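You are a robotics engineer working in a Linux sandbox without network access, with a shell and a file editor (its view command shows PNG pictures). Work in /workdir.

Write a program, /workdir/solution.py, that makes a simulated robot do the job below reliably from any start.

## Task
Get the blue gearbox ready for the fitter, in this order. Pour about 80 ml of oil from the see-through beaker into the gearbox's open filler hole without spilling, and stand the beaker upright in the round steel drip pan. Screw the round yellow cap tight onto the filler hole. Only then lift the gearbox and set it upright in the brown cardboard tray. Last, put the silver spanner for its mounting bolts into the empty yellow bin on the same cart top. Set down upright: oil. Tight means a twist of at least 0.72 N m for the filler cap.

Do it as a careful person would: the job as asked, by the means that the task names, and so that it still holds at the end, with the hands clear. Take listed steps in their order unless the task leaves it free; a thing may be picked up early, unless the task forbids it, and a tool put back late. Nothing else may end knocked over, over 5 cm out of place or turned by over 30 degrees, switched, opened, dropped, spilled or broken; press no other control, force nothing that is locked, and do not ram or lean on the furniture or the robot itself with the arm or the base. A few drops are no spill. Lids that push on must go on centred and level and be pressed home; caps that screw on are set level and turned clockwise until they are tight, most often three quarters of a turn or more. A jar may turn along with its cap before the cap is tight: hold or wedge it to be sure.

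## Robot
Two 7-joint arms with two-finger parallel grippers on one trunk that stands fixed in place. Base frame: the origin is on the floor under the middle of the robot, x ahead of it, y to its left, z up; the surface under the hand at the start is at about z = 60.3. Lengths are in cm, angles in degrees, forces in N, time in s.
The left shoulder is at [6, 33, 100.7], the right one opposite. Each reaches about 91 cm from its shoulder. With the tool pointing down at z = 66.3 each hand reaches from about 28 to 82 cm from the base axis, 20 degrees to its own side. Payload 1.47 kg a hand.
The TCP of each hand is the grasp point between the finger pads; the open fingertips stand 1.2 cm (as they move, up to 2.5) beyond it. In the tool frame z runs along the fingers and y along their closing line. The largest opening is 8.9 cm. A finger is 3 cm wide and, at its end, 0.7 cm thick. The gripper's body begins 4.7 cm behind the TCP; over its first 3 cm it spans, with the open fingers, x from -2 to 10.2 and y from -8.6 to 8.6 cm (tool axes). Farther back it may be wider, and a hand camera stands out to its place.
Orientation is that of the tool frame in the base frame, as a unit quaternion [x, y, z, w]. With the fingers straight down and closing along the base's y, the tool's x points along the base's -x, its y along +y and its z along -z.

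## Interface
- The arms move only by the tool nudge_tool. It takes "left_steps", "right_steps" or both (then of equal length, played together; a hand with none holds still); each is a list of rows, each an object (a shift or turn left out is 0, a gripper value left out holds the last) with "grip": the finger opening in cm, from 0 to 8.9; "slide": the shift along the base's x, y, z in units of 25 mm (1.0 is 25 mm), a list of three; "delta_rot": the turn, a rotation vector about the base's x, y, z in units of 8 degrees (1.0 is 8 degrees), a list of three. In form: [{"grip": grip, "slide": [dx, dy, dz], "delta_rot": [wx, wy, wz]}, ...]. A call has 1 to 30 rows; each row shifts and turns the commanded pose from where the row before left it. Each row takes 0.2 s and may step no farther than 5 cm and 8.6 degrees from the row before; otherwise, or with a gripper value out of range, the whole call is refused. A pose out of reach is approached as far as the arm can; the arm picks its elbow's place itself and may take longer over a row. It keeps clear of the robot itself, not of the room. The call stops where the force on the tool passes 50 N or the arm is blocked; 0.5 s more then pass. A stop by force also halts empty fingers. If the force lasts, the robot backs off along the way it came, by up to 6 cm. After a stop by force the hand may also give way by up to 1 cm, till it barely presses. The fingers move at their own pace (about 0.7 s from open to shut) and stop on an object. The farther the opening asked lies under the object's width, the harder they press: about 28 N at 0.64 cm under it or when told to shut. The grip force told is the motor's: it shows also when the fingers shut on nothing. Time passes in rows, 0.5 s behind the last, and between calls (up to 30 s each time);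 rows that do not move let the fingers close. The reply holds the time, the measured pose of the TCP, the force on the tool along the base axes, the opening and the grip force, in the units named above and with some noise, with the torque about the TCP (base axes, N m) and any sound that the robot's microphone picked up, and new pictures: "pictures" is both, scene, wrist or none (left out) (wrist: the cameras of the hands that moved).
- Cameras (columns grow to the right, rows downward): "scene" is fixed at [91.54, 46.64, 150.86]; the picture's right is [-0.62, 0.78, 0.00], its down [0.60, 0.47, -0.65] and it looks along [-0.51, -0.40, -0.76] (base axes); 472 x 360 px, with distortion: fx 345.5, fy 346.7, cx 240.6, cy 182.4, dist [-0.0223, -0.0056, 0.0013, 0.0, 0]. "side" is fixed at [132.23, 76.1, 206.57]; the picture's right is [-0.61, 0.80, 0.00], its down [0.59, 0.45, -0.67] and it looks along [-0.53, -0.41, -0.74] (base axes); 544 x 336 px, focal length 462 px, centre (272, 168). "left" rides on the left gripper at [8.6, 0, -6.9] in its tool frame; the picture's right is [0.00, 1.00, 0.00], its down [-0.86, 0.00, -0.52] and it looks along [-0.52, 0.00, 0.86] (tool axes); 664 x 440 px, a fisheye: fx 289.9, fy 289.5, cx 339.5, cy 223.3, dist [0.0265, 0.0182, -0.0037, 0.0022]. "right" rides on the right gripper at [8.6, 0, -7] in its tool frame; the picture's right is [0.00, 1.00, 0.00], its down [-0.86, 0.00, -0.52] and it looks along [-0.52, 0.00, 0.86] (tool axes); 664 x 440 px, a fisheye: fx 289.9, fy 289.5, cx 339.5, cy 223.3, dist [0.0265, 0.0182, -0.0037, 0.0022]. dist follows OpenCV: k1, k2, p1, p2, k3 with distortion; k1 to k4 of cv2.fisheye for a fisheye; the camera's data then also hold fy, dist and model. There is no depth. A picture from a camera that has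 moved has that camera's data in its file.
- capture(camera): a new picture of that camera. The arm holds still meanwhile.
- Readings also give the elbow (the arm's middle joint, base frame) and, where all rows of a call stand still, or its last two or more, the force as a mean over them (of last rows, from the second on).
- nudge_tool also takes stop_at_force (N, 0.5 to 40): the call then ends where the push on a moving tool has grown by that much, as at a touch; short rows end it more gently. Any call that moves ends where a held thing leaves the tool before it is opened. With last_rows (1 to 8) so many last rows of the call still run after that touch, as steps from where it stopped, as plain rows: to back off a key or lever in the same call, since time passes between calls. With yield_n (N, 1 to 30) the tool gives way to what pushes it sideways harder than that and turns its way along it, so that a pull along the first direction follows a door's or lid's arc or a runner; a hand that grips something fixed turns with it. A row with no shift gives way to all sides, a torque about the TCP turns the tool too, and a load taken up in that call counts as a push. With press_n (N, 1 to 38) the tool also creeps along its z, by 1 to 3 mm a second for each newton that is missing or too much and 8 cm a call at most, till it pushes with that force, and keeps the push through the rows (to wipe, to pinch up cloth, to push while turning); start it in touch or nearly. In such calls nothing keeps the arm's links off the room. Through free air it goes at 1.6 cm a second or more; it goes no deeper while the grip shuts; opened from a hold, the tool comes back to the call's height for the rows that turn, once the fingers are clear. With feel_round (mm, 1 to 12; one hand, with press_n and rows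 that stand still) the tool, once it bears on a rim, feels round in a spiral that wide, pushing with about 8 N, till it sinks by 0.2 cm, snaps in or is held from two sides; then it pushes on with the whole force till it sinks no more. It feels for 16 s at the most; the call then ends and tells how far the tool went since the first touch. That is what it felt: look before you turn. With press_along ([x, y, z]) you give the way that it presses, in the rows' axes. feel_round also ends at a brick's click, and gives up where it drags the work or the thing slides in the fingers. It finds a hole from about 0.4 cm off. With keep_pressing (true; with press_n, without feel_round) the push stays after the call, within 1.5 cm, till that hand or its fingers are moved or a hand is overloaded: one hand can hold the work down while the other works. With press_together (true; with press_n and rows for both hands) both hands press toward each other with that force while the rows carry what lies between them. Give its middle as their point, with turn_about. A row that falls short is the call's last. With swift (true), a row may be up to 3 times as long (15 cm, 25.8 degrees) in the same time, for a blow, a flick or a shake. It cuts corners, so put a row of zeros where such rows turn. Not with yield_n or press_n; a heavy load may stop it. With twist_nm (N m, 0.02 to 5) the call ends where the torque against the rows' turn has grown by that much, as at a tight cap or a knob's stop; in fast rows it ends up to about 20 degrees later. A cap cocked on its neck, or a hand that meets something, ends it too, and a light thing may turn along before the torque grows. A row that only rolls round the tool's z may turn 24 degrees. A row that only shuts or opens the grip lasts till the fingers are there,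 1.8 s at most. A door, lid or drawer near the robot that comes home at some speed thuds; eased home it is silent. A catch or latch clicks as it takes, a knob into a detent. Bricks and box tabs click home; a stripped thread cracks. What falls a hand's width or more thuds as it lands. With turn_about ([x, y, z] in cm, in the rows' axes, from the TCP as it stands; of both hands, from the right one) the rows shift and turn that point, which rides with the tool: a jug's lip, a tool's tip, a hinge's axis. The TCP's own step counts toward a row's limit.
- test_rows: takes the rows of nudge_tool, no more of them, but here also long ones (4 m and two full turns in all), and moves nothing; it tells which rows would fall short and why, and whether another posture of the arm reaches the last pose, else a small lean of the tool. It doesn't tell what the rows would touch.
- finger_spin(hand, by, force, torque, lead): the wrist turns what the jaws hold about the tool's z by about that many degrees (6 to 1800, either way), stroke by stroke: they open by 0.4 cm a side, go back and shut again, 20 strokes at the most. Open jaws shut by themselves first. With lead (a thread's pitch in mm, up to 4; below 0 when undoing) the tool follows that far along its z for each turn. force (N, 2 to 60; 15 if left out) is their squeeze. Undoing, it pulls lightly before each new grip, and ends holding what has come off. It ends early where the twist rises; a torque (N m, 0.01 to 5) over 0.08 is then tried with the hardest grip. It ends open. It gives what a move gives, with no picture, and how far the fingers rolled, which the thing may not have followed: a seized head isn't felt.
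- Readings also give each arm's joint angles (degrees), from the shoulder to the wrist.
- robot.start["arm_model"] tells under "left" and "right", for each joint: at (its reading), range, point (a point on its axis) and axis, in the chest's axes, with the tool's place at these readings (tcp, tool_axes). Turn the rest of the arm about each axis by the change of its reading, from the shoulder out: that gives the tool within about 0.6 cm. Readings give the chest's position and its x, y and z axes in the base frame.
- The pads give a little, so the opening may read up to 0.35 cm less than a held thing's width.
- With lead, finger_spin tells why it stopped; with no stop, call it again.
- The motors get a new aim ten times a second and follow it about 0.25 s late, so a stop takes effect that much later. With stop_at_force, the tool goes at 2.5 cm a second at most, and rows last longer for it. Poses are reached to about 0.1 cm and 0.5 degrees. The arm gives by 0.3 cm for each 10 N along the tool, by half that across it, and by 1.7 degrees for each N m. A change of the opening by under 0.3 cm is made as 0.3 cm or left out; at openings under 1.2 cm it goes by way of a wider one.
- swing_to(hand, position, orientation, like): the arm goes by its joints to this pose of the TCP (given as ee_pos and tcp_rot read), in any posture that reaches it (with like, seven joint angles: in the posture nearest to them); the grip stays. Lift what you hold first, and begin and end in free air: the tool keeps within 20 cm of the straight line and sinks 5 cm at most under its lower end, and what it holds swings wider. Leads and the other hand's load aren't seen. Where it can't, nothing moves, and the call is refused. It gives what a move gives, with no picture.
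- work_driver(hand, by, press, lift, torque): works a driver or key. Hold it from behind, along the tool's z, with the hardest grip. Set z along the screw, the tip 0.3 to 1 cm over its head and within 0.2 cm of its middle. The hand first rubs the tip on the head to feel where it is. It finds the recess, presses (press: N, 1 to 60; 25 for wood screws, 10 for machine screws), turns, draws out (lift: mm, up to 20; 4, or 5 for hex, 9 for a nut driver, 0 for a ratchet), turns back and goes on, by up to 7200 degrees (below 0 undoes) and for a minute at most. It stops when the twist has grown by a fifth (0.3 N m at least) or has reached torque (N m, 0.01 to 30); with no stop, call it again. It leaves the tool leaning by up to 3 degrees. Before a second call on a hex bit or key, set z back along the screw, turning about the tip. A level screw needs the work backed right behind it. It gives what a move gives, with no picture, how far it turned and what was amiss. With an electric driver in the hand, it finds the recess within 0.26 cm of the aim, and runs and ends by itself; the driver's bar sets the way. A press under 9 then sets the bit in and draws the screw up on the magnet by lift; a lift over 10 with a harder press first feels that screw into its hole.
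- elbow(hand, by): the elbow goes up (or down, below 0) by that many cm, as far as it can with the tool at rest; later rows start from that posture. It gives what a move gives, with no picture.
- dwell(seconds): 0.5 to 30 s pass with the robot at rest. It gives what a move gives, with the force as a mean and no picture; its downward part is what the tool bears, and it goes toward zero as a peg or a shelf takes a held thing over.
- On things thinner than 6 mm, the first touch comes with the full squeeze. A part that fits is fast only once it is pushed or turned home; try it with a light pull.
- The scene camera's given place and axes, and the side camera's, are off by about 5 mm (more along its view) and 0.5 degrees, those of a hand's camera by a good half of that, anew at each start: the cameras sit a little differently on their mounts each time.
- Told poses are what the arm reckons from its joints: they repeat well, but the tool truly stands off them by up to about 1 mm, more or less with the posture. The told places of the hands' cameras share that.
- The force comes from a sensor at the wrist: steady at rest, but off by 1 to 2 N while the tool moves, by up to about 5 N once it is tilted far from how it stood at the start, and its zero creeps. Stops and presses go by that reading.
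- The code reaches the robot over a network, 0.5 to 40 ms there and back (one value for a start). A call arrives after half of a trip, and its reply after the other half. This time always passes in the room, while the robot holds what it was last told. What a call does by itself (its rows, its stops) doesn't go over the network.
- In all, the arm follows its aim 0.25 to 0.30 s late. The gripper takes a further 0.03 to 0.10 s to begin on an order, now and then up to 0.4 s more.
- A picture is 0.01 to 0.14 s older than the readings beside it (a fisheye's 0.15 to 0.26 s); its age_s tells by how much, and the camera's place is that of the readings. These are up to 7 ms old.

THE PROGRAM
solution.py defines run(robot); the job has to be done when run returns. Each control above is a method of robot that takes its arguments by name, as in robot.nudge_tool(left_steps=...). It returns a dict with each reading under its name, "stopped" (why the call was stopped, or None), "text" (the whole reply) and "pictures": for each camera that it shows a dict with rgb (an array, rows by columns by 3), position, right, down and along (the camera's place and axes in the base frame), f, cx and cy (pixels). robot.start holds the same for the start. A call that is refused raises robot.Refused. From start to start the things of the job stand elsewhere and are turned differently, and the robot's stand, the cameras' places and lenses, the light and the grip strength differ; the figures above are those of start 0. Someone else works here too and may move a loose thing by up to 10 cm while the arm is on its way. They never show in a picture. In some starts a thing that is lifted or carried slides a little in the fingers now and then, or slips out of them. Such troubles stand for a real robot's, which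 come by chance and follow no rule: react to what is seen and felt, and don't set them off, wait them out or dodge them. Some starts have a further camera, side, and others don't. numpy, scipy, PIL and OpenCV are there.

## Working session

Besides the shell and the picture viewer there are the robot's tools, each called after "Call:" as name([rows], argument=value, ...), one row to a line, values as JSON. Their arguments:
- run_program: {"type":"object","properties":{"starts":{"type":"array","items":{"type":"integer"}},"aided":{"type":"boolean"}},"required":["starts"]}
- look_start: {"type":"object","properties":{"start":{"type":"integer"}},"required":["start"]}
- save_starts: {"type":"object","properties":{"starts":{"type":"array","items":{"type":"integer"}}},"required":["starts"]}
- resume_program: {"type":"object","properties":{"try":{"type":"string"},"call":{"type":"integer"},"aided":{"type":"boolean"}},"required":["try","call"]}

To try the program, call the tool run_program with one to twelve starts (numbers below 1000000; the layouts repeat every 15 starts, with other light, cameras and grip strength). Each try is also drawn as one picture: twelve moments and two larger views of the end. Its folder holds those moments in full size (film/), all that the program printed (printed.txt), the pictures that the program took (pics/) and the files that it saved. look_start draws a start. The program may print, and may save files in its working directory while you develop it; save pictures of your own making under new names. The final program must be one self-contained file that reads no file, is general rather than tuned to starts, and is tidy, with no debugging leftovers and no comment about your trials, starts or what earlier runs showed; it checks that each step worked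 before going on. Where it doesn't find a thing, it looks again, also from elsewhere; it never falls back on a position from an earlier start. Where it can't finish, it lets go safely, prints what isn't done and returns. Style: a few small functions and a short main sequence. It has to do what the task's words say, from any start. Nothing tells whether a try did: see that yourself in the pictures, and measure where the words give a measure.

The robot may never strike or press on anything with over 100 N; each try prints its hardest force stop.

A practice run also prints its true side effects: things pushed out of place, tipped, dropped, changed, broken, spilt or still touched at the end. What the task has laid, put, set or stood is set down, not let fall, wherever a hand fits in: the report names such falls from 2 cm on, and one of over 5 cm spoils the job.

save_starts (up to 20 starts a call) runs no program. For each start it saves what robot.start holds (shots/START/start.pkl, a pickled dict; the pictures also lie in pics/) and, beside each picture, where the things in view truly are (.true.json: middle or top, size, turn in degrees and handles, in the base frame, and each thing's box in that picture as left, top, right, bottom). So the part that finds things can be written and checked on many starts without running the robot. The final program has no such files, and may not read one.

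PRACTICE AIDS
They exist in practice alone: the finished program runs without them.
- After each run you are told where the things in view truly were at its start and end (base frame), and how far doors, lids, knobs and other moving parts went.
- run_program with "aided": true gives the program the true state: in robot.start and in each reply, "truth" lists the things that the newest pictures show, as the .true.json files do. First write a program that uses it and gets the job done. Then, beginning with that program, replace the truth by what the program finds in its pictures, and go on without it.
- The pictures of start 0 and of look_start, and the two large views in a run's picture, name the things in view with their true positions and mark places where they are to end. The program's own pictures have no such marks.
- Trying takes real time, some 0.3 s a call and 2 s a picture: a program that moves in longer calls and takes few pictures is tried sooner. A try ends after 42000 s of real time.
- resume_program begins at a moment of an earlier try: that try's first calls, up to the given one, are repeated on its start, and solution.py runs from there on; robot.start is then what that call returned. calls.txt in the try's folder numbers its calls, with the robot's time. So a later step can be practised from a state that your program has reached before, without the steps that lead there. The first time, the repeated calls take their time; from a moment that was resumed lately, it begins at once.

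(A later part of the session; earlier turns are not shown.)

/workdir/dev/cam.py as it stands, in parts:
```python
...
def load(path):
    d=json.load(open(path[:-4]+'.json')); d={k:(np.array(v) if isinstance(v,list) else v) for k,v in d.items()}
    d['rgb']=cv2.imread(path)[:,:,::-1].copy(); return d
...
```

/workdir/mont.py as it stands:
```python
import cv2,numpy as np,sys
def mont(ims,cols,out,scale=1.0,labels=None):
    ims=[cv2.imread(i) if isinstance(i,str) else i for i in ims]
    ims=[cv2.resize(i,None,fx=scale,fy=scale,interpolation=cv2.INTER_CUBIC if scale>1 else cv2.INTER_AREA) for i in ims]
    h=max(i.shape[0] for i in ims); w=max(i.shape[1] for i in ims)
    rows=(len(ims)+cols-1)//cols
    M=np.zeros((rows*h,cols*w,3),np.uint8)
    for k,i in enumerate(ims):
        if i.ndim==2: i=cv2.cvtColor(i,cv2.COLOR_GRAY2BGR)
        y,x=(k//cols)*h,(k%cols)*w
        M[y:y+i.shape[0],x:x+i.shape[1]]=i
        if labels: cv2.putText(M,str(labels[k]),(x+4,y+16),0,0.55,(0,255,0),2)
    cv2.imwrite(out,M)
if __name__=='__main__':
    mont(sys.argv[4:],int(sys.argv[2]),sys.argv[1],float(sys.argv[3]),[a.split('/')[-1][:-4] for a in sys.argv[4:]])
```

View /workdir/v/a.png

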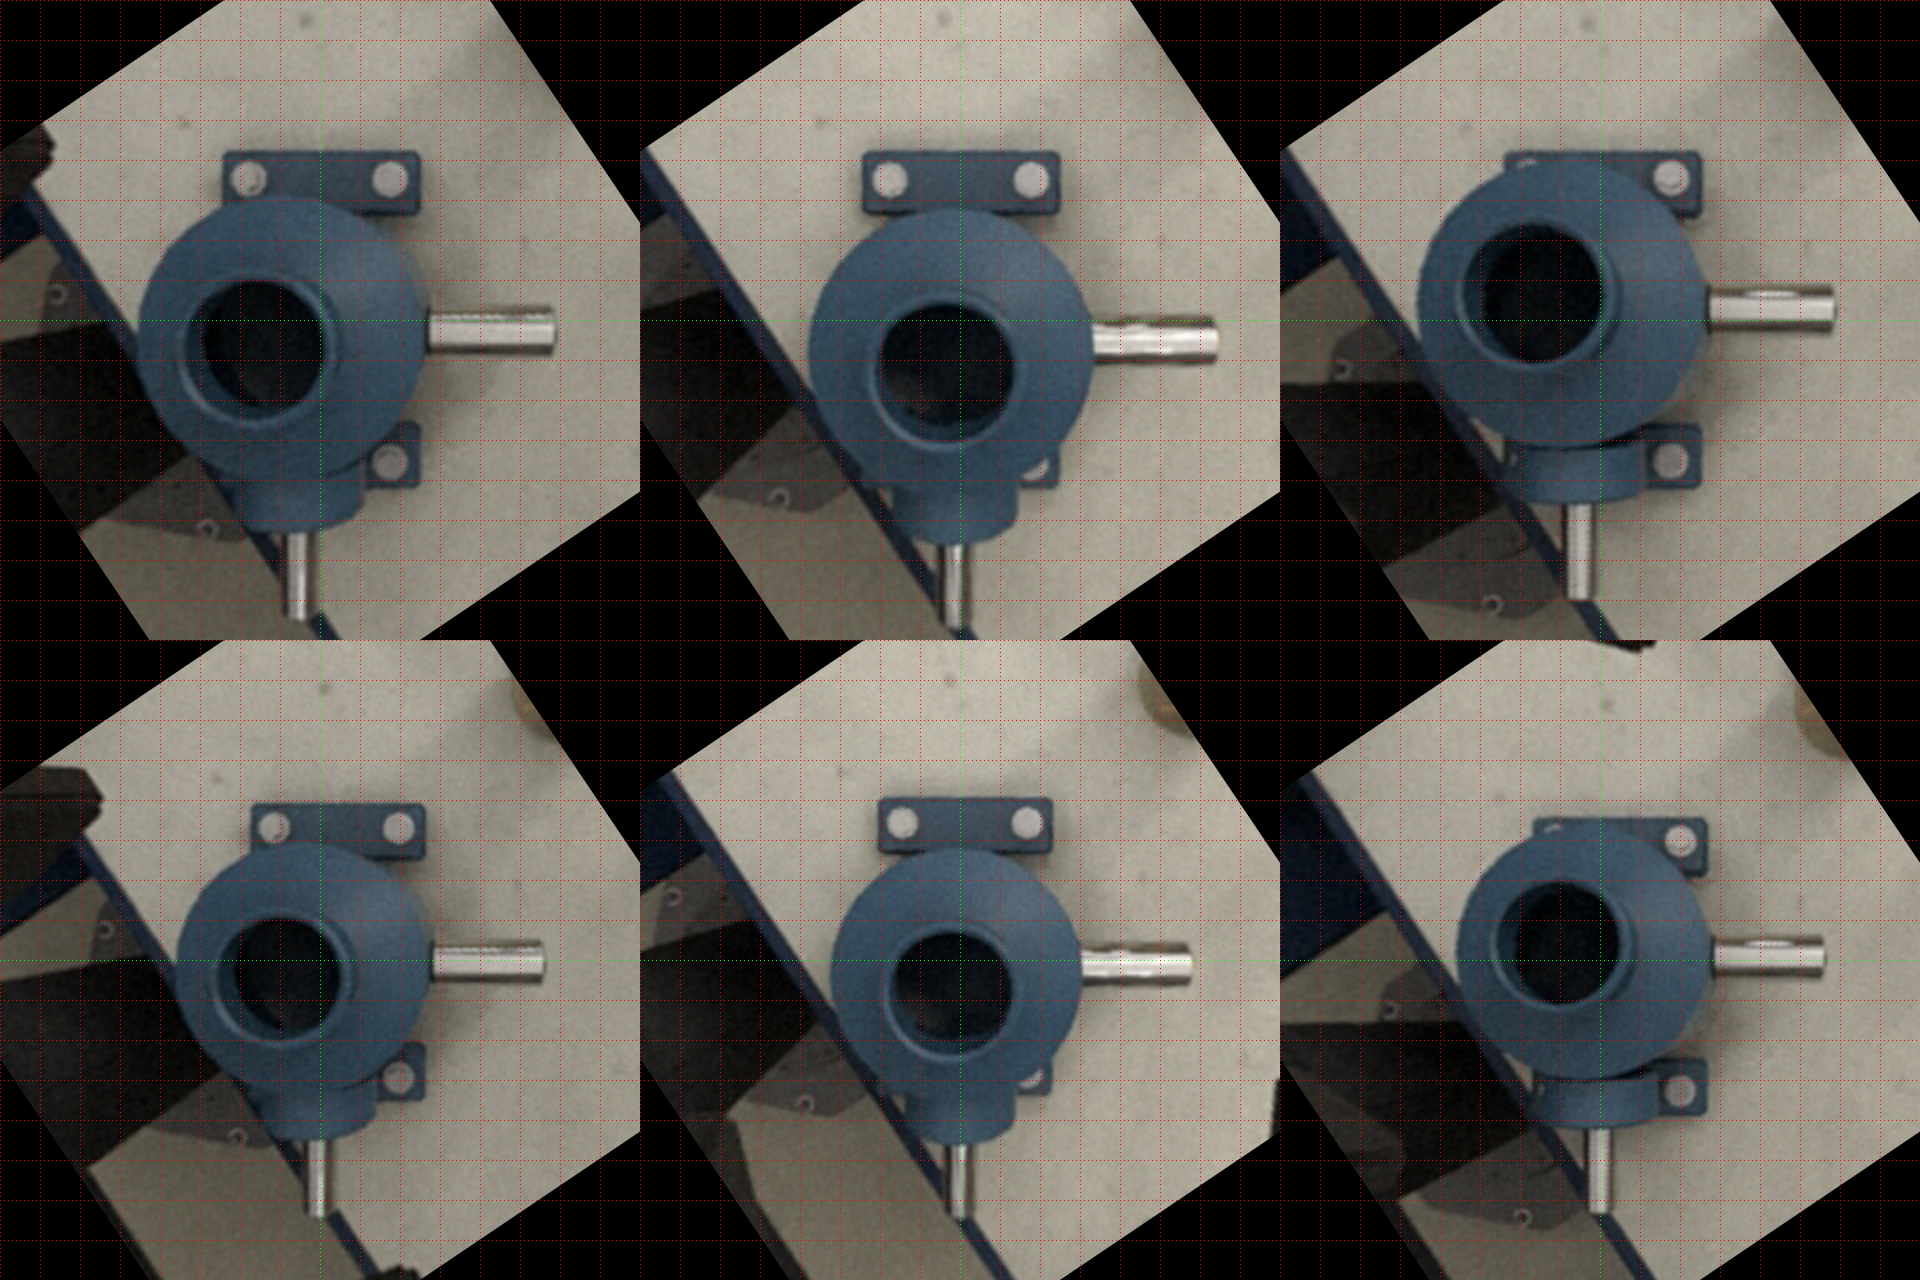

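```bash
cd /workdir; python3 -c "
import pickle
for s in range(20):
    d=pickle.load(open(f'shots/{s}/start.pkl','rb'))
    print(s,d['left_joint angles'],d['right_joint angles'],d['left_tcp_rot'],d['right_tcp_rot'])
"
cat > dev/base.py <<'E'
import numpy as np, cv2, pickle
from scipy.spatial.transform import Rotation as Rot
np.set_printoptions(precision=2,suppress=True,linewidth=160)
def frame(yaw,tilt=0,roll=0): return Rot.from_euler('ZYX',[yaw,-tilt,180+roll],degrees=True).as_matrix()
def Rz(a): return Rot.from_euler('z',a,degrees=True).as_matrix()
class Arm:
    def __init__(s,robot,name):
        s.robot,s.name=robot,name; s.r=robot.start; s.side=1 if name=='left' else -1
        y,t,_=Rot.from_matrix(s.R).as_euler('ZYX',degrees=True)
        az=np.degrees(np.arctan2(s.p[1]-33*s.side,s.p[0]-6))
        s.yaw,s.tilt=az+(y-az+180)%360-180,-t
    @property
    def p(s): return np.array(s.r[s.name+'_ee_pos'],float)
    @property
    def R(s): return Rot.from_quat(s.r[s.name+'_tcp_rot']).as_matrix()
    def get(s,k): return s.r[s.name+'_'+k]
    def rows(s,rows,**k):
        for i in range(0,len(rows),30):
            s.r=s.robot.nudge_tool(**{s.name+'_steps':rows[i:i+30]},**k)
            last=s.r['text'].split('\n')[-1]
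            if not last.startswith('chest'): print('   NOTE',last[:400])
            if s.r['stopped']: break
        return s.r
    def follow(s,poses,grip=None,hold=0,**k):
        p,R=s.p,s.R; rows=[]
        for q,Q in poses:
            rows.append({'slide':((q-p)/2.5).tolist(),'delta_rot':(Rot.from_matrix(Q@R.T).as_rotvec(degrees=True)/8).tolist()}); p,R=q,Q
            if grip is not None: rows[-1]['grip']=grip
        return s.rows(rows+[{'slide':[0,0,0]}]*hold,**k)
    def go(s,p=None,yaw=None,tilt=None,step=3.5,turn=7,**k):
        p=s.p if p is None else np.array(p,float); yaw=s.yaw if yaw is None else yaw; tilt=s.tilt if tilt is None else tilt
        n=max(1,int(np.ceil(max(np.linalg.norm(p-s.p)/step,np.hypot(yaw-s.yaw,tilt-s.tilt)/turn))))
        poses=[(s.p+(p-s.p)*t,frame(s.yaw+(yaw-s.yaw)*t,s.tilt+(tilt-s.tilt)*t)) for t in np.arange(1,n+1)/n]
        s.yaw,s.tilt=yaw,tilt
        return s.follow(poses,**k)
    def swing(s,p,yaw,tilt=0):
        az=np.degrees(np.arctan2(p[1]-33*s.side,p[0]-6))
        like=[-s.side*az,10,0,110,0,55,s.side*(yaw-az)]
        s.r=s.robot.swing_to(hand=s.name,position=list(map(float,p)),orientation=Rot.from_matrix(frame(yaw,tilt)).as_quat().tolist(),like=list(map(float,like)))
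        s.yaw,s.tilt=yaw,tilt
    def grip(s,g): return s.rows([{'grip':g}])
    def pic(s):
        r=s.robot.capture(camera=s.name); return r['pictures'][s.name]
    def say(s,t=''):
        print(t,s.name,'t',s.r['clock'],s.p,Rot.from_matrix(s.R).as_euler('ZYX',degrees=True),'F',s.get('force'),'T',s.get('torque'),'w',s.get('gripper_width'),s.get('grasp_force'),'q',s.get('joint angles'))
E
cat > dev/e3.py <<'E'
def run(robot):
    R=Arm(robot,'right'); L=Arm(robot,'left')
    b=np.array([49.2,-0.55,72.3]); g=np.array([29.76,-5.76,72.06]); pan=np.array([25.1,26.7,60.7])
    L.swing([50,22,90],-90,0); L.say('swung')
    R.swing([50,-8,93],90,75); R.say('swung')
    for gr in (8.9,6.4,3.0,1.2):
        L.grip(gr); L.go(hold=2); R.pic()
    L.grip(8.9); L.go(None,0,0,hold=2); R.pic()
    for gr in (6.4,3.0,1.2):
        L.grip(gr); L.go(hold=2); R.pic()
    L.grip(8.9)
    R.go([42,-36,84],120,80); R.say()
    A=45; yaw=-50
    tcp=b-[0,0,2.0]
    L.go(tcp+[0,0,12],yaw,A,hold=2); L.say(); L.pic()
    L.go(tcp+[0,0,5],hold=2); L.pic()
    L.go(tcp,step=1.5,hold=2); L.say(); L.pic()
    L.grip(6.0); L.go(hold=2); L.say(); L.pic()
    L.go(tcp+[0,0,14],step=2,hold=4); L.say(); L.pic()
    yaw=-110
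    lip=frame(0,A).T@np.array([3.5,0,2.0])
    u=Rz(yaw)@[1,0,0]
    def pose(th):
        h=max(1.0+2.2/np.tan(np.radians(max(th,10))), 12*np.cos(np.radians(th))-4.5)
        Q=frame(yaw,A-th); return g-0.7*u+[0,0,h]-Q@lip,Q
    L.go(pose(0)[0],yaw,A,step=2,turn=5,hold=3); L.say(); L.pic(); R.pic()
    th=0
    for to in (30,45,52,56,58,60,62,64,66):
        n=int(np.ceil((to-th)/(3 if to<50 else 0.7)))
        L.follow([pose(t) for t in np.linspace(th,to,n+1)[1:]]); th=to
        L.say(to); L.pic(); R.pic()
    for i in range(3):
        L.r=robot.dwell(seconds=2); L.say(); L.pic(); R.pic()
    L.follow([pose(t) for t in np.linspace(th,45,8)[1:]],hold=3); L.pic(); R.pic()
    L.follow([pose(t) for t in np.linspace(45,0,12)[1:]],hold=5); L.say(); L.pic(); R.pic()
    L.go([pan[0],pan[1],86],-170,A,step=2.5,turn=5,hold=2); L.say(); L.pic()
    L.go([pan[0],pan[1],71.5],step=2); L.say(); L.pic()
    L.go([pan[0],pan[1],70],step=.2,stop_at_force=3); L.say()
    L.grip(8.9); L.go(hold=2); L.pic()
    L.go([pan[0],pan[1],84],hold=2); L.say(); L.pic()
    L.go([40,35,90],-90,0)
    R.go([36,-14,86],120,20); R.go(g+[2,-3,6],120,31,hold=2); R.pic()
    R.go([45,-25,90],90,0)
E
cat dev/base.py dev/e3.py > solution.py
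```

```text
0 [80.0, -22.2, -59.2, 122.5, -20.2, 70.4, -150.2] [26.8, -1.9, 4.4, 117.5, 0.1, 64.4, -148.9] [0.0, 1.0, 0.0, 0.0] [-0.002, 1.0, -0.001, 0.0]
1 [106.6, -45.2, -81.1, 105.2, -44.7, 85.5, -146.5] [83.4, -17.0, -51.2, 120.1, -13.9, 71.3, -142.0] [0.0, 1.0, 0.0, 0.0] [0.0, 1.0, 0.0, 0.0]
2 [38.5, -19.2, -15.3, 122.0, -5.2, 76.7, -154.8] [81.5, -27.9, -50.6, 126.4, -22.2, 73.4, -139.0] [0.0, 1.0, 0.001, -0.001] [0.0, 1.0, 0.0, 0.0]
3 [53.6, -30.4, -41.0, 124.7, -19.6, 79.9, -159.7] [27.7, 3.2, 7.5, 111.2, -0.5, 65.6, -144.6] [0.0, 1.0, 0.0, -0.001] [0.0, 1.0, 0.0, 0.0]
4 [37.4, -23.7, -16.8, 128.9, -7.0, 74.0, -156.2] [82.4, -24.4, -49.2, 119.4, -18.8, 77.8, -140.0] [0.001, 1.0, 0.0, 0.0] [0.0, 1.0, -0.001, 0.001]
5 [-61.4, -28.2, 53.0, 127.5, 23.3, 71.9, 160.4] [28.2, 0.0, 4.5, 115.4, 0.0, 64.6, -147.3] [0.0, 1.0, 0.0, 0.0] [0.0, 1.0, 0.0, 0.0]
6 [77.9, -31.3, -59.9, 128.4, -28.4, 70.9, -147.9] [-49.5, 45.3, 86.9, 93.4, -45.4, 85.4, -139.4] [0.0, 1.0, 0.0, 0.0] [-0.001, 1.0, 0.0, 0.0]
7 [80.3, -21.0, -61.9, 122.2, -19.8, 69.2, -152.6] [19.6, -2.9, 2.6, 121.7, 0.1, 61.2, -157.9] [0.0, 1.0, 0.0, 0.001] [0.0, 1.0, 0.0, 0.0]
8 [18.0, -3.5, 2.9, 118.8, 0.2, 64.6, -159.1] [107.1, -31.6, -72.4, 119.6, -31.4, 73.5, -132.6] [0.0, 1.0, 0.0, 0.0] [0.002, 1.0, 0.0, 0.0]
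9 [84.4, -32.5, -60.5, 119.7, -28.4, 79.2, -146.0] [82.9, -22.2, -51.2, 122.8, -18.0, 72.3, -140.4] [0.0, 1.0, 0.0, 0.0] [0.0, 1.0, 0.0, 0.0]
10 [39.7, -10.5, -13.0, 123.7, -2.5, 66.6, -152.1] [94.3, -16.2, -79.9, 119.5, -17.7, 64.5, -157.2] [0.0, 1.0, 0.0, 0.0] [0.002, 1.0, 0.0, 0.0]
11 [106.9, -47.5, -83.4, 103.5, -47.3, 85.6, -148.6] [47.2, -9.1, -18.4, 117.5, -3.0, 71.1, -149.9] [-0.001, 1.0, 0.0, 0.001] [0.001, 1.0, 0.0, 0.0]
12 [39.7, -15.1, -14.3, 118.9, -3.8, 75.7, -153.2] [115.8, -40.6, -90.2, 100.9, -41.2, 81.5, -147.2] [0.0, 1.0, -0.001, 0.0] [0.0, 1.0, 0.0, 0.001]
13 [-68.0, -28.5, 58.8, 126.6, 25.5, 70.9, 158.5] [-5.3, 17.0, 36.5, 101.2, -11.0, 65.4, -145.3] [0.002, 1.0, 0.001, 0.0] [0.001, 1.0, 0.0, 0.0]
14 [70.3, -35.2, -51.6, 123.4, -27.1, 81.2, -151.0] [16.5, -0.7, 5.5, 118.9, -0.1, 61.7, -157.9] [-0.001, 1.0, -0.001, 0.001] [0.001, 1.0, -0.001, 0.001]
15 [101.6, -38.7, -80.5, 104.7, -38.4, 84.3, -151.8] [-31.4, 24.5, 50.6, 91.1, -19.5, 73.6, -157.8] [0.0, 1.0, 0.0, 0.001] [0.0, 1.0, 0.0, 0.0]
16 [69.4, -34.5, -50.4, 122.3, -26.2, 82.2, -151.8] [83.4, -16.7, -50.4, 117.1, -13.3, 74.1, -142.1] [0.0, 1.0, 0.001, 0.001] [0.0, 1.0, 0.0, 0.0]
17 [40.2, -11.1, -12.9, 117.8, -2.6, 73.0, -151.7] [-57.7, 38.8, 86.1, 101.1, -39.5, 78.9, -143.6] [0.0, 1.0, 0.0, 0.0] [0.001, 1.0, 0.0, 0.0]
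18 [-38.4, -16.0, -16.7, 118.1, -4.6, 77.2, 126.6] [20.2, 4.5, 15.7, 112.2, -1.4, 63.5, -143.5] [0.0, 1.0, 0.0, 0.001] [0.0, 1.0, 0.0, 0.0]
19 [38.4, -17.6, -15.3, 127.1, -4.8, 70.0, -154.5] [37.0, -7.0, -8.0, 116.1, -1.0, 71.0, -150.5] [0.0, 1.0, 0.0, 0.0] [0.001, 1.0, 0.0, 0.0]
```

Call:
run_program(starts=[0])

```text
start 0: the program ran to its end; ended at 93 s after 99 calls; force stops 0; side effects: none; picture: runs/005_start0/film.png
truly, at the start (base frame, cm): oil beaker middle [49.2, -0.6, 66.3], turned 167.0 degrees; worm gearbox middle [30.9, -9.0, 66.2], turned -124.0 degrees; wash beaker top [25.1, 26.7, 60.7], turned 8.0 degrees; kit tray top [66.8, 1.7, 60.7], turned 85.0 degrees; spanner middle [42.0, 22.0, 60.7], turned 90.0 degrees; parts bin middle [65.4, 30.6, 66.8], turned -90.0 degrees; filler cap middle [50.0, -20.4, 61.1], turned -90.0 degrees; cleaning pan middle [25.1, 26.7, 63.3], turned 8.0 degrees; kit tray middle [66.8, 1.7, 62.8], turned 85.0 degrees
truly, at the end (base frame, cm): oil beaker middle [25.3, 26.7, 66.7], turned 46.0 degrees; worm gearbox middle [30.9, -9.0, 66.2], turned -124.0 degrees; wash beaker top [25.1, 26.7, 60.7], turned 8.0 degrees; kit tray top [66.8, 1.7, 60.7], turned 85.0 degrees; spanner middle [42.0, 22.0, 60.7], turned 90.0 degrees; parts bin middle [65.4, 30.6, 66.8], turned -90.0 degrees; filler cap middle [50.0, -20.4, 61.1], turned -90.0 degrees; cleaning pan middle [25.1, 26.7, 63.3], turned 8.0 degrees; kit tray middle [66.8, 1.7, 62.8], turned 85.0 degrees
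truly, parts that move: tool cart first drawer slides from 0 (shut) to 460 (open) mm: 0 at the start, 0 to 0 on the way, 0 at the end; tool cart second drawer slides from 0 (shut) to 460 (open) mm: 0 at the start, 0 to 0 on the way, 0 at the end
3, 0.04, 0.0] w 6.8 28.1 q [5.1, 26.1, 50.5, 131.3, -39.8, 43.1, -24.5]
56 left t 53.4 [31.2  -1.68 76.35] [-110.15   11.18  179.83] F [0.3, -0.2, -2.0] T [-0.1, 0.08, 0.0] w 6.8 28.3 q [9.0, 27.3, 48.8, 128.8, -41.2, 47.9, -22.2]
58 left t 54.6 [31.21 -1.76 76.29] [-110.     12.93  179.94] F [-0.1, 0.1, -1.8] T [-0.15, 0.03, -0.01] w 6.8 28.2 q [10.7, 28.0, 48.1, 127.4, -41.7, 50.0, -21.2]
60 left t 55.9 [31.16 -1.83 76.37] [-109.95   14.95 -179.91] F [0.1, 0.1, -1.6] T [-0.15, 0.06, -0.01] w 6.8 28.2 q [12.7, 28.5, 47.3, 126.1, -42.4, 52.5, -19.9]
62 left t 57.1 [31.17 -1.88 76.49] [-109.91   17.09 -179.95] F [0.1, 0.1, -1.5] T [-0.13, 0.05, 0.0] w 6.8 28.0 q [14.7, 29.4, 46.6, 124.4, -42.7, 55.5, -19.1]
64 left t 58.3 [31.13 -1.99 76.36] [-109.98   18.84  179.99] F [0.1, -0.1, -1.4] T [-0.12, 0.05, -0.01] w 6.8 28.1 q [16.5, 30.3, 45.9, 123.1, -43.2, 57.6, -18.2]
66 left t 59.5 [31.16 -2.05 76.45] [-110.27   20.97 -179.86] F [0.0, -0.1, -1.3] T [-0.12, 0.04, -0.01] w 6.8 27.8 q [18.4, 31.2, 45.2, 121.5, -43.9, 60.4, -17.6]
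 left t 62.0 [31.16 -2.04 76.45] [-110.27   20.97 -179.86] F [0.1, 0.0, -1.1] T [-0.13, 0.06, -0.01] w 6.8 27.9 q [18.4, 31.1, 45.2, 121.5, -43.9, 60.4, -17.6]
 left t 64.6 [31.16 -2.04 76.45] [-110.27   20.97 -179.86] F [0.0, -0.1, -1.1] T [-0.11, 0.04, -0.01] w 6.8 27.6 q [18.4, 31.1, 45.2, 121.5, -43.9, 60.4, -17.6]
 left t 67.2 [31.16 -2.04 76.45] [-110.27   20.97 -179.86] F [0.0, -0.1, -1.0] T [-0.12, 0.04, -0.01] w 6.8 27.8 q [18.4, 31.1, 45.2, 121.5, -43.9, 60.4, -17.6]
 left t 73.6 [31.17 -1.9  83.63] [-109.82  -44.7  -179.95] F [0.0, 0.4, -1.2] T [0.02, 0.01, 0.05] w 6.8 27.8 q [-49.9, 52.6, 79.8, 150.3, -26.2, 15.5, -62.3]
 left t 77.0 [25.03 26.7  85.99] [-169.94  -45.6   179.75] F [0.3, -0.1, -1.4] T [0.02, 0.06, -0.03] w 6.8 27.6 q [-85.1, 67.0, 94.5, 141.8, -31.4, 96.3, -118.2]
 left t 79.2 [25.11 26.69 71.63] [-170.24  -45.36 -179.85] F [-0.3, -0.2, 3.6] T [-0.08, 0.3, -0.02] w 6.8 27.3 q [-74.6, 71.4, 68.6, 140.6, -50.6, 81.5, -121.2]
   NOTE stopped in row 2 (left hand): the force on the tool changed by as much as was asked; the commanded pose now lies on the row's line, as far along as the tool got
 left t 80.1 [25.12 26.69 71.65] [-170.15  -44.94  179.9 ] F [-0.2, -0.4, 1.2] T [-0.04, 0.19, -0.03] w 6.8 28.4 q [-74.6, 71.1, 68.7, 140.8, -50.8, 81.3, -121.0]
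 left t 84.0 [25.07 26.71 84.  ] [-169.96  -45.1  -179.95] F [0.2, -0.1, 0.0] T [0.02, 0.06, -0.03] w 8.88 0.1 q [-84.6, 66.4, 91.3, 142.8, -33.8, 93.3, -119.5]
```

```bash
cd /workdir; R=runs/005_start0; cut -c1-200 $R/printed.txt | head -12; ls $R/pics/*.png | tr '\n' ' ' | sed 's#runs/005_start0/pics/##g'; python3 mont.py v/a.png 4 0.75 $(ls $R/pics/*left.png | sed -n '2,8p;10p;12p;14,15p;18,22p') ; python3 mont.py v/b.png 4 0.75 $(ls $R/pics/*right.png | sed -n '2,9p;10p;12p;14p;16p;19p;22p;24,25p')
```

```text
swung left t 2.2 [49.99 22.03 89.9 ] [-90.     0.   179.84] F [-0.2, 0.1, 0.4] T [-0.01, -0.01, 0.0] w 8.88 0.0 q [23.0, 1.7, -9.1, 126.7, 0.3, 51.6, -76.2]
swung right t 4.7 [49.98 -7.99 93.02] [  89.31  -75.   -179.37] F [2.2, 0.5, 0.9] T [-0.13, 0.03, 0.34] w 8.88 0.1 q [-18.8, 15.7, 24.3, 128.5, 80.4, 70.1, -140.7]
 right t 29.2 [ 42.04 -35.93  84.05] [121.27 -79.9  178.93] F [2.6, -0.2, 0.2] T [-0.03, 0.01, 0.33] w 8.88 0.0 q [-36.0, 45.1, 9.5, 98.3, 30.3, 108.9, -156.1]
 left t 32.2 [49.22 -0.64 82.3 ] [-49.94 -44.7  179.8 ] F [-0.4, 0.7, 0.2] T [-0.03, -0.02, 0.02] w 8.88 0.0 q [-9.1, 30.4, 46.9, 142.5, 9.5, -27.3, -35.1]
 left t 35.5 [49.23 -0.51 70.34] [-50.06 -45.26 179.83] F [-0.4, 0.7, 0.1] T [-0.03, -0.03, 0.03] w 8.88 0.1 q [-0.5, 54.6, 35.5, 134.5, 3.1, -42.1, -41.2]
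 left t 38.4 [49.22 -0.54 70.35] [-49.56 -45.12 179.96] F [-0.4, 0.5, 0.3] T [-0.04, -0.1, 0.03] w 6.8 27.7 q [0.1, 54.4, 35.3, 134.4, 4.0, -42.4, -41.1]
 left t 41.2 [49.2  -0.55 84.19] [ -50.08  -45.03 -179.99] F [-0.2, 0.6, -2.0] T [0.0, 0.0, 0.02] w 6.8 28.0 q [-12.0, 26.8, 49.5, 143.4, 8.3, -24.7, -32.6]
 left t 44.8 [31.23 -1.84 83.62] [-110.54  -44.78 -179.55] F [-0.1, 0.4, -2.3] T [0.0, 0.01, 0.05] w 6.8 27.9 q [-50.2, 54.0, 79.4, 149.9, -29.5, 16.2, -60.6]
30 left t 47.4 [31.41 -1.28 78.06] [-109.76  -15.23  179.68] F [0.2, 0.2, -2.0] T [-0.08, 0.06, 0.01] w 6.8 27.3 q [-22.6, 28.0, 66.1, 143.0, -30.0, 22.4, -42.7]
45 left t 49.0 [31.39 -1.47 77.01] [-109.95   -0.2  -179.72] F [-0.1, 0.1, -2.1] T [-0.12, 0.02, 0.01] w 6.8 27.7 q [-3.3, 24.2, 54.7, 136.0, -36.2, 34.5, -30.2]
52 left t 51.6 [31.22 -1.67 76.48] [-110.07    7.25 -179.97] F [0.0, 0.1, -2.0] T [-0.13, 0.04, 0.0] w 6.8 28.1 q [5.1, 26.1, 50.5, 131.3, -39.8, 43.1, -24.5]
56 left t 53.4 [31.2  -1.68 76.35] [-110.15   11.18  179.83] F [0.3, -0.2, -2.0] T [-0.1, 0.08, 0.0] w 6.8 28.3 q [9.0, 27.3, 48.8, 128.8, -41.2, 47.9, -22.2]
000_left.png 000_right.png 000_scene.png 000_side.png 006_right.png 009_right.png 013_right.png 016_right.png 020_right.png 023_right.png 026_right.png 030_right.png 035_left.png 037_left.png 040_left.png 043_left.png 046_left.png 048_left.png 049_right.png 052_left.png 053_right.png 055_left.png 056_right.png 058_left.png 059_right.png 062_left.png 063_right.png 065_left.png 066_right.png 068_left.png 069_right.png 071_left.png 072_right.png 074_left.png 075_right.png 078_left.png 079_right.png 081_left.png 082_right.png 085_left.png 086_right.png 088_left.png 089_right.png 092_left.png 093_right.png 095_left.png 096_right.png 099_left.png 101_left.png 106_left.png 108_left.png 113_right.png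 
```

View /workdir/v/a.png

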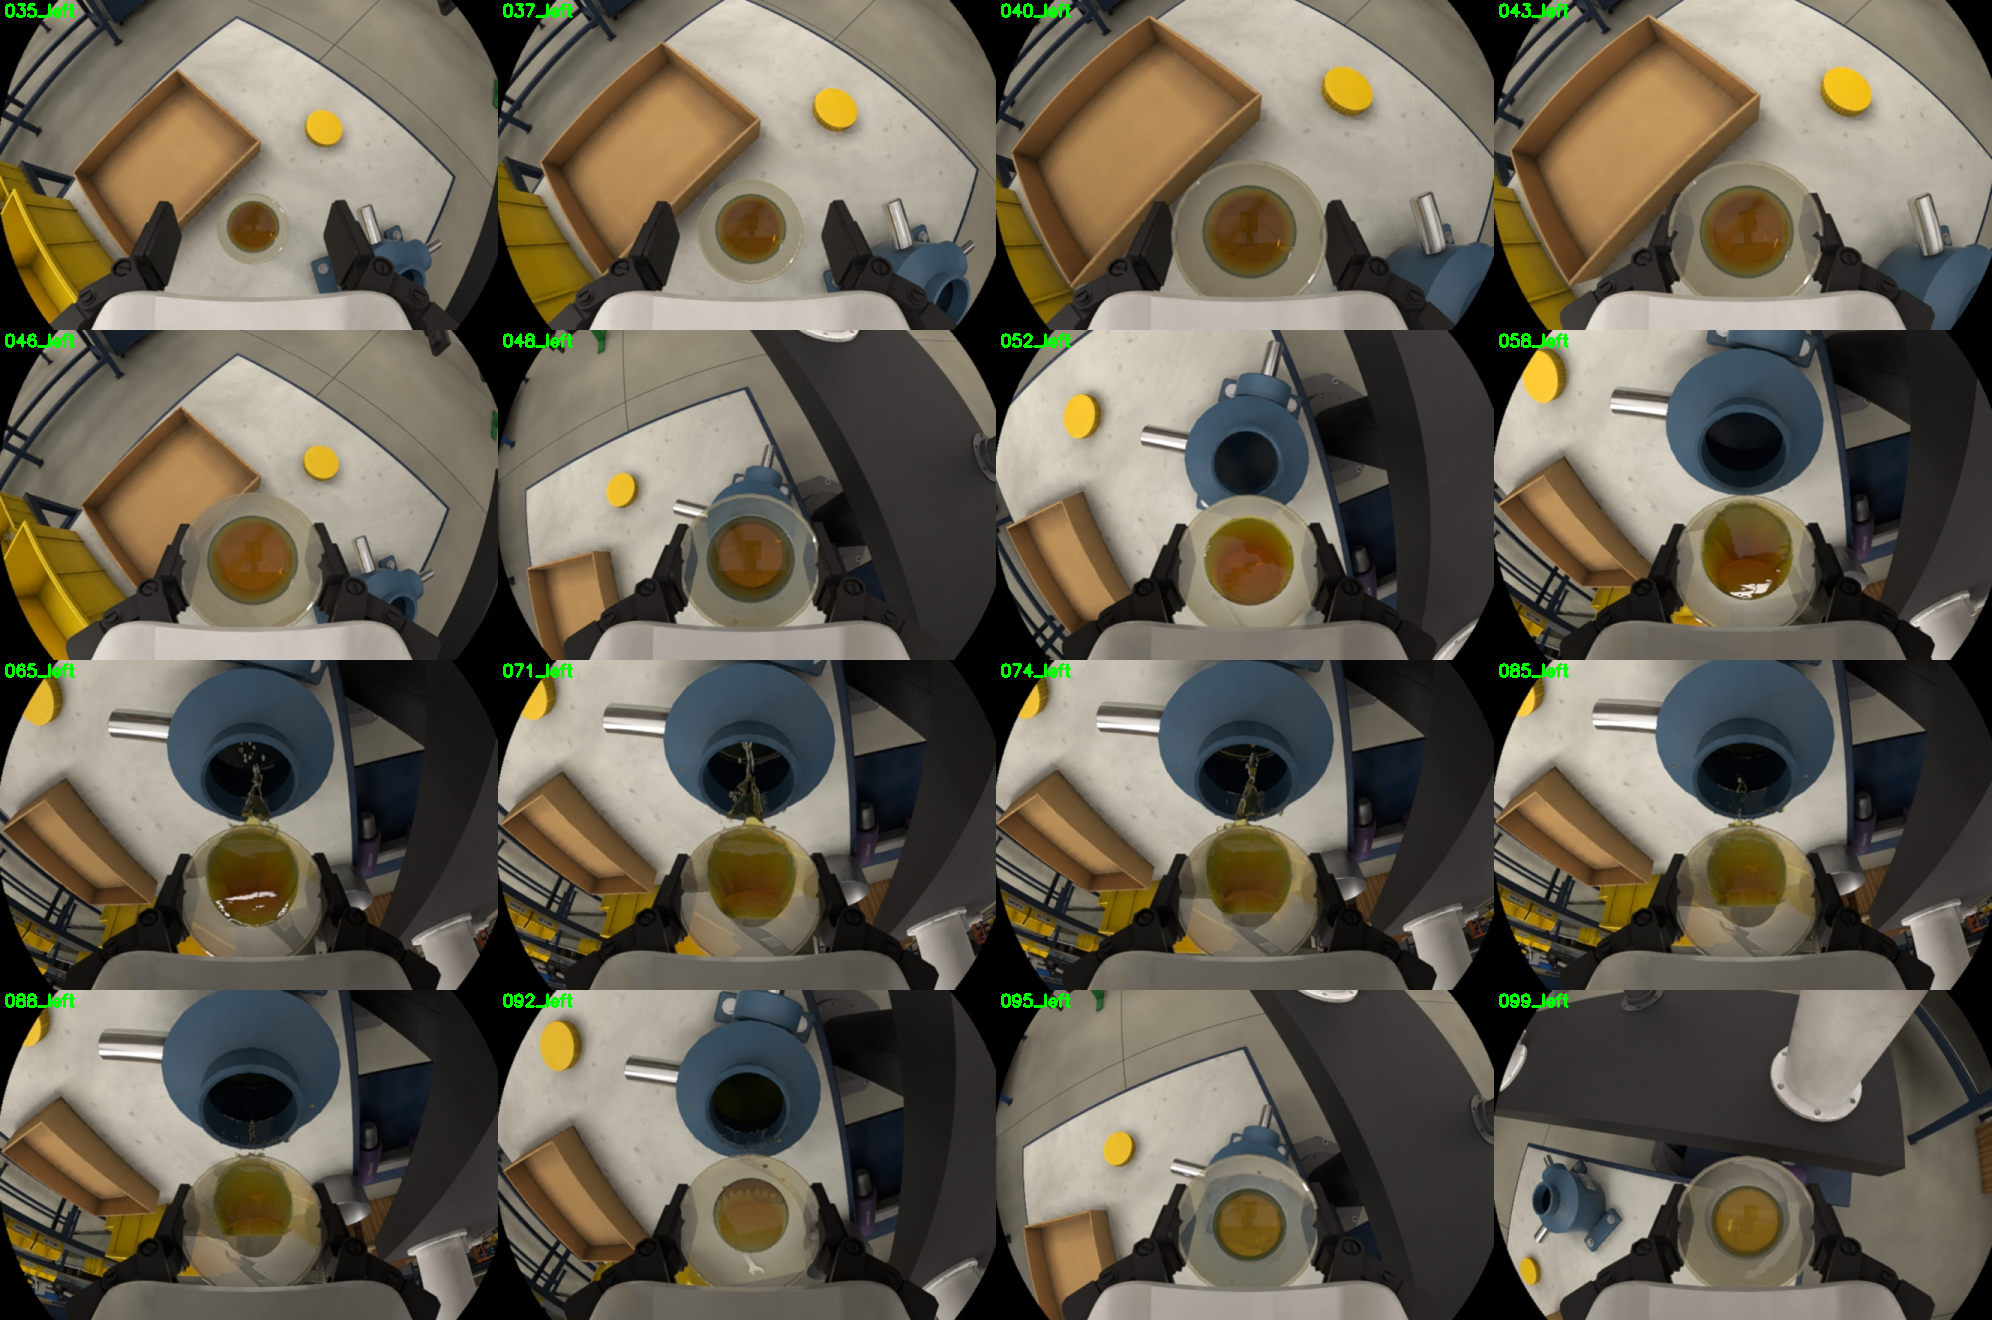

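View /workdir/v/b.png

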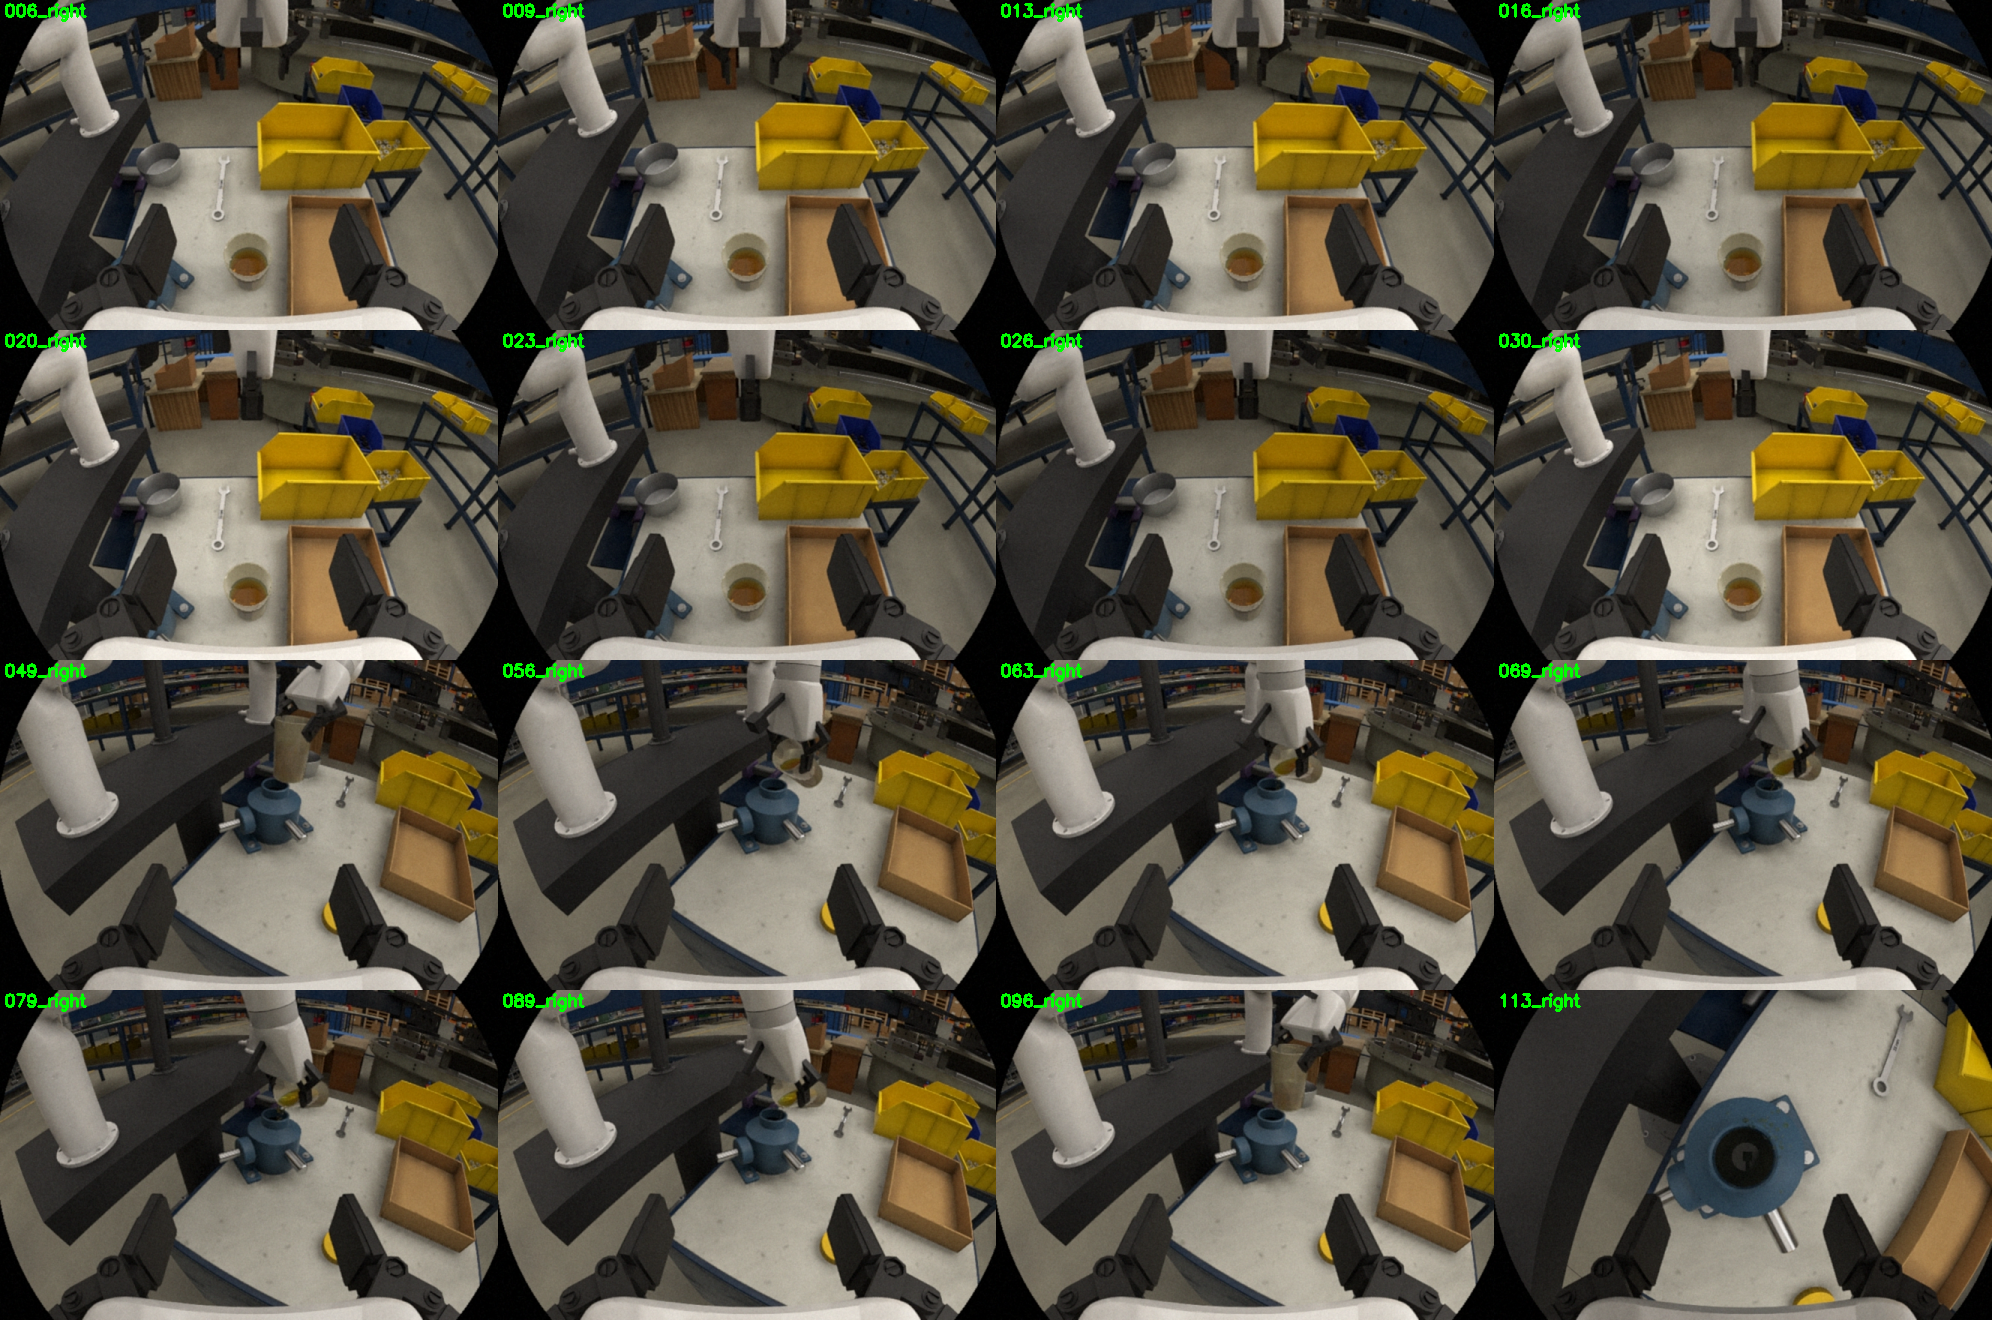

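```bash
cd /workdir; python3 -c "
from mont import *
P='runs/005_start0/pics/'
def c(n,x,y,w=240,h=240): return cv2.imread(P+n+'.png')[y:y+h,x:x+w]
mont([c('040_left',215,190),c('043_left',215,190),c('046_left',215,190),c('099_left',215,190),c('062_left',215,60),c('068_left',215,60),c('078_left',215,60),c('088_left',215,60),c('113_right',220,110),c('079_right',300,60,120,120).repeat(2,0).repeat(2,1),c('101_left',215,190),c('106_left',215,190)],4,'v/a.png',2)
"
```

```text
(no output)
```

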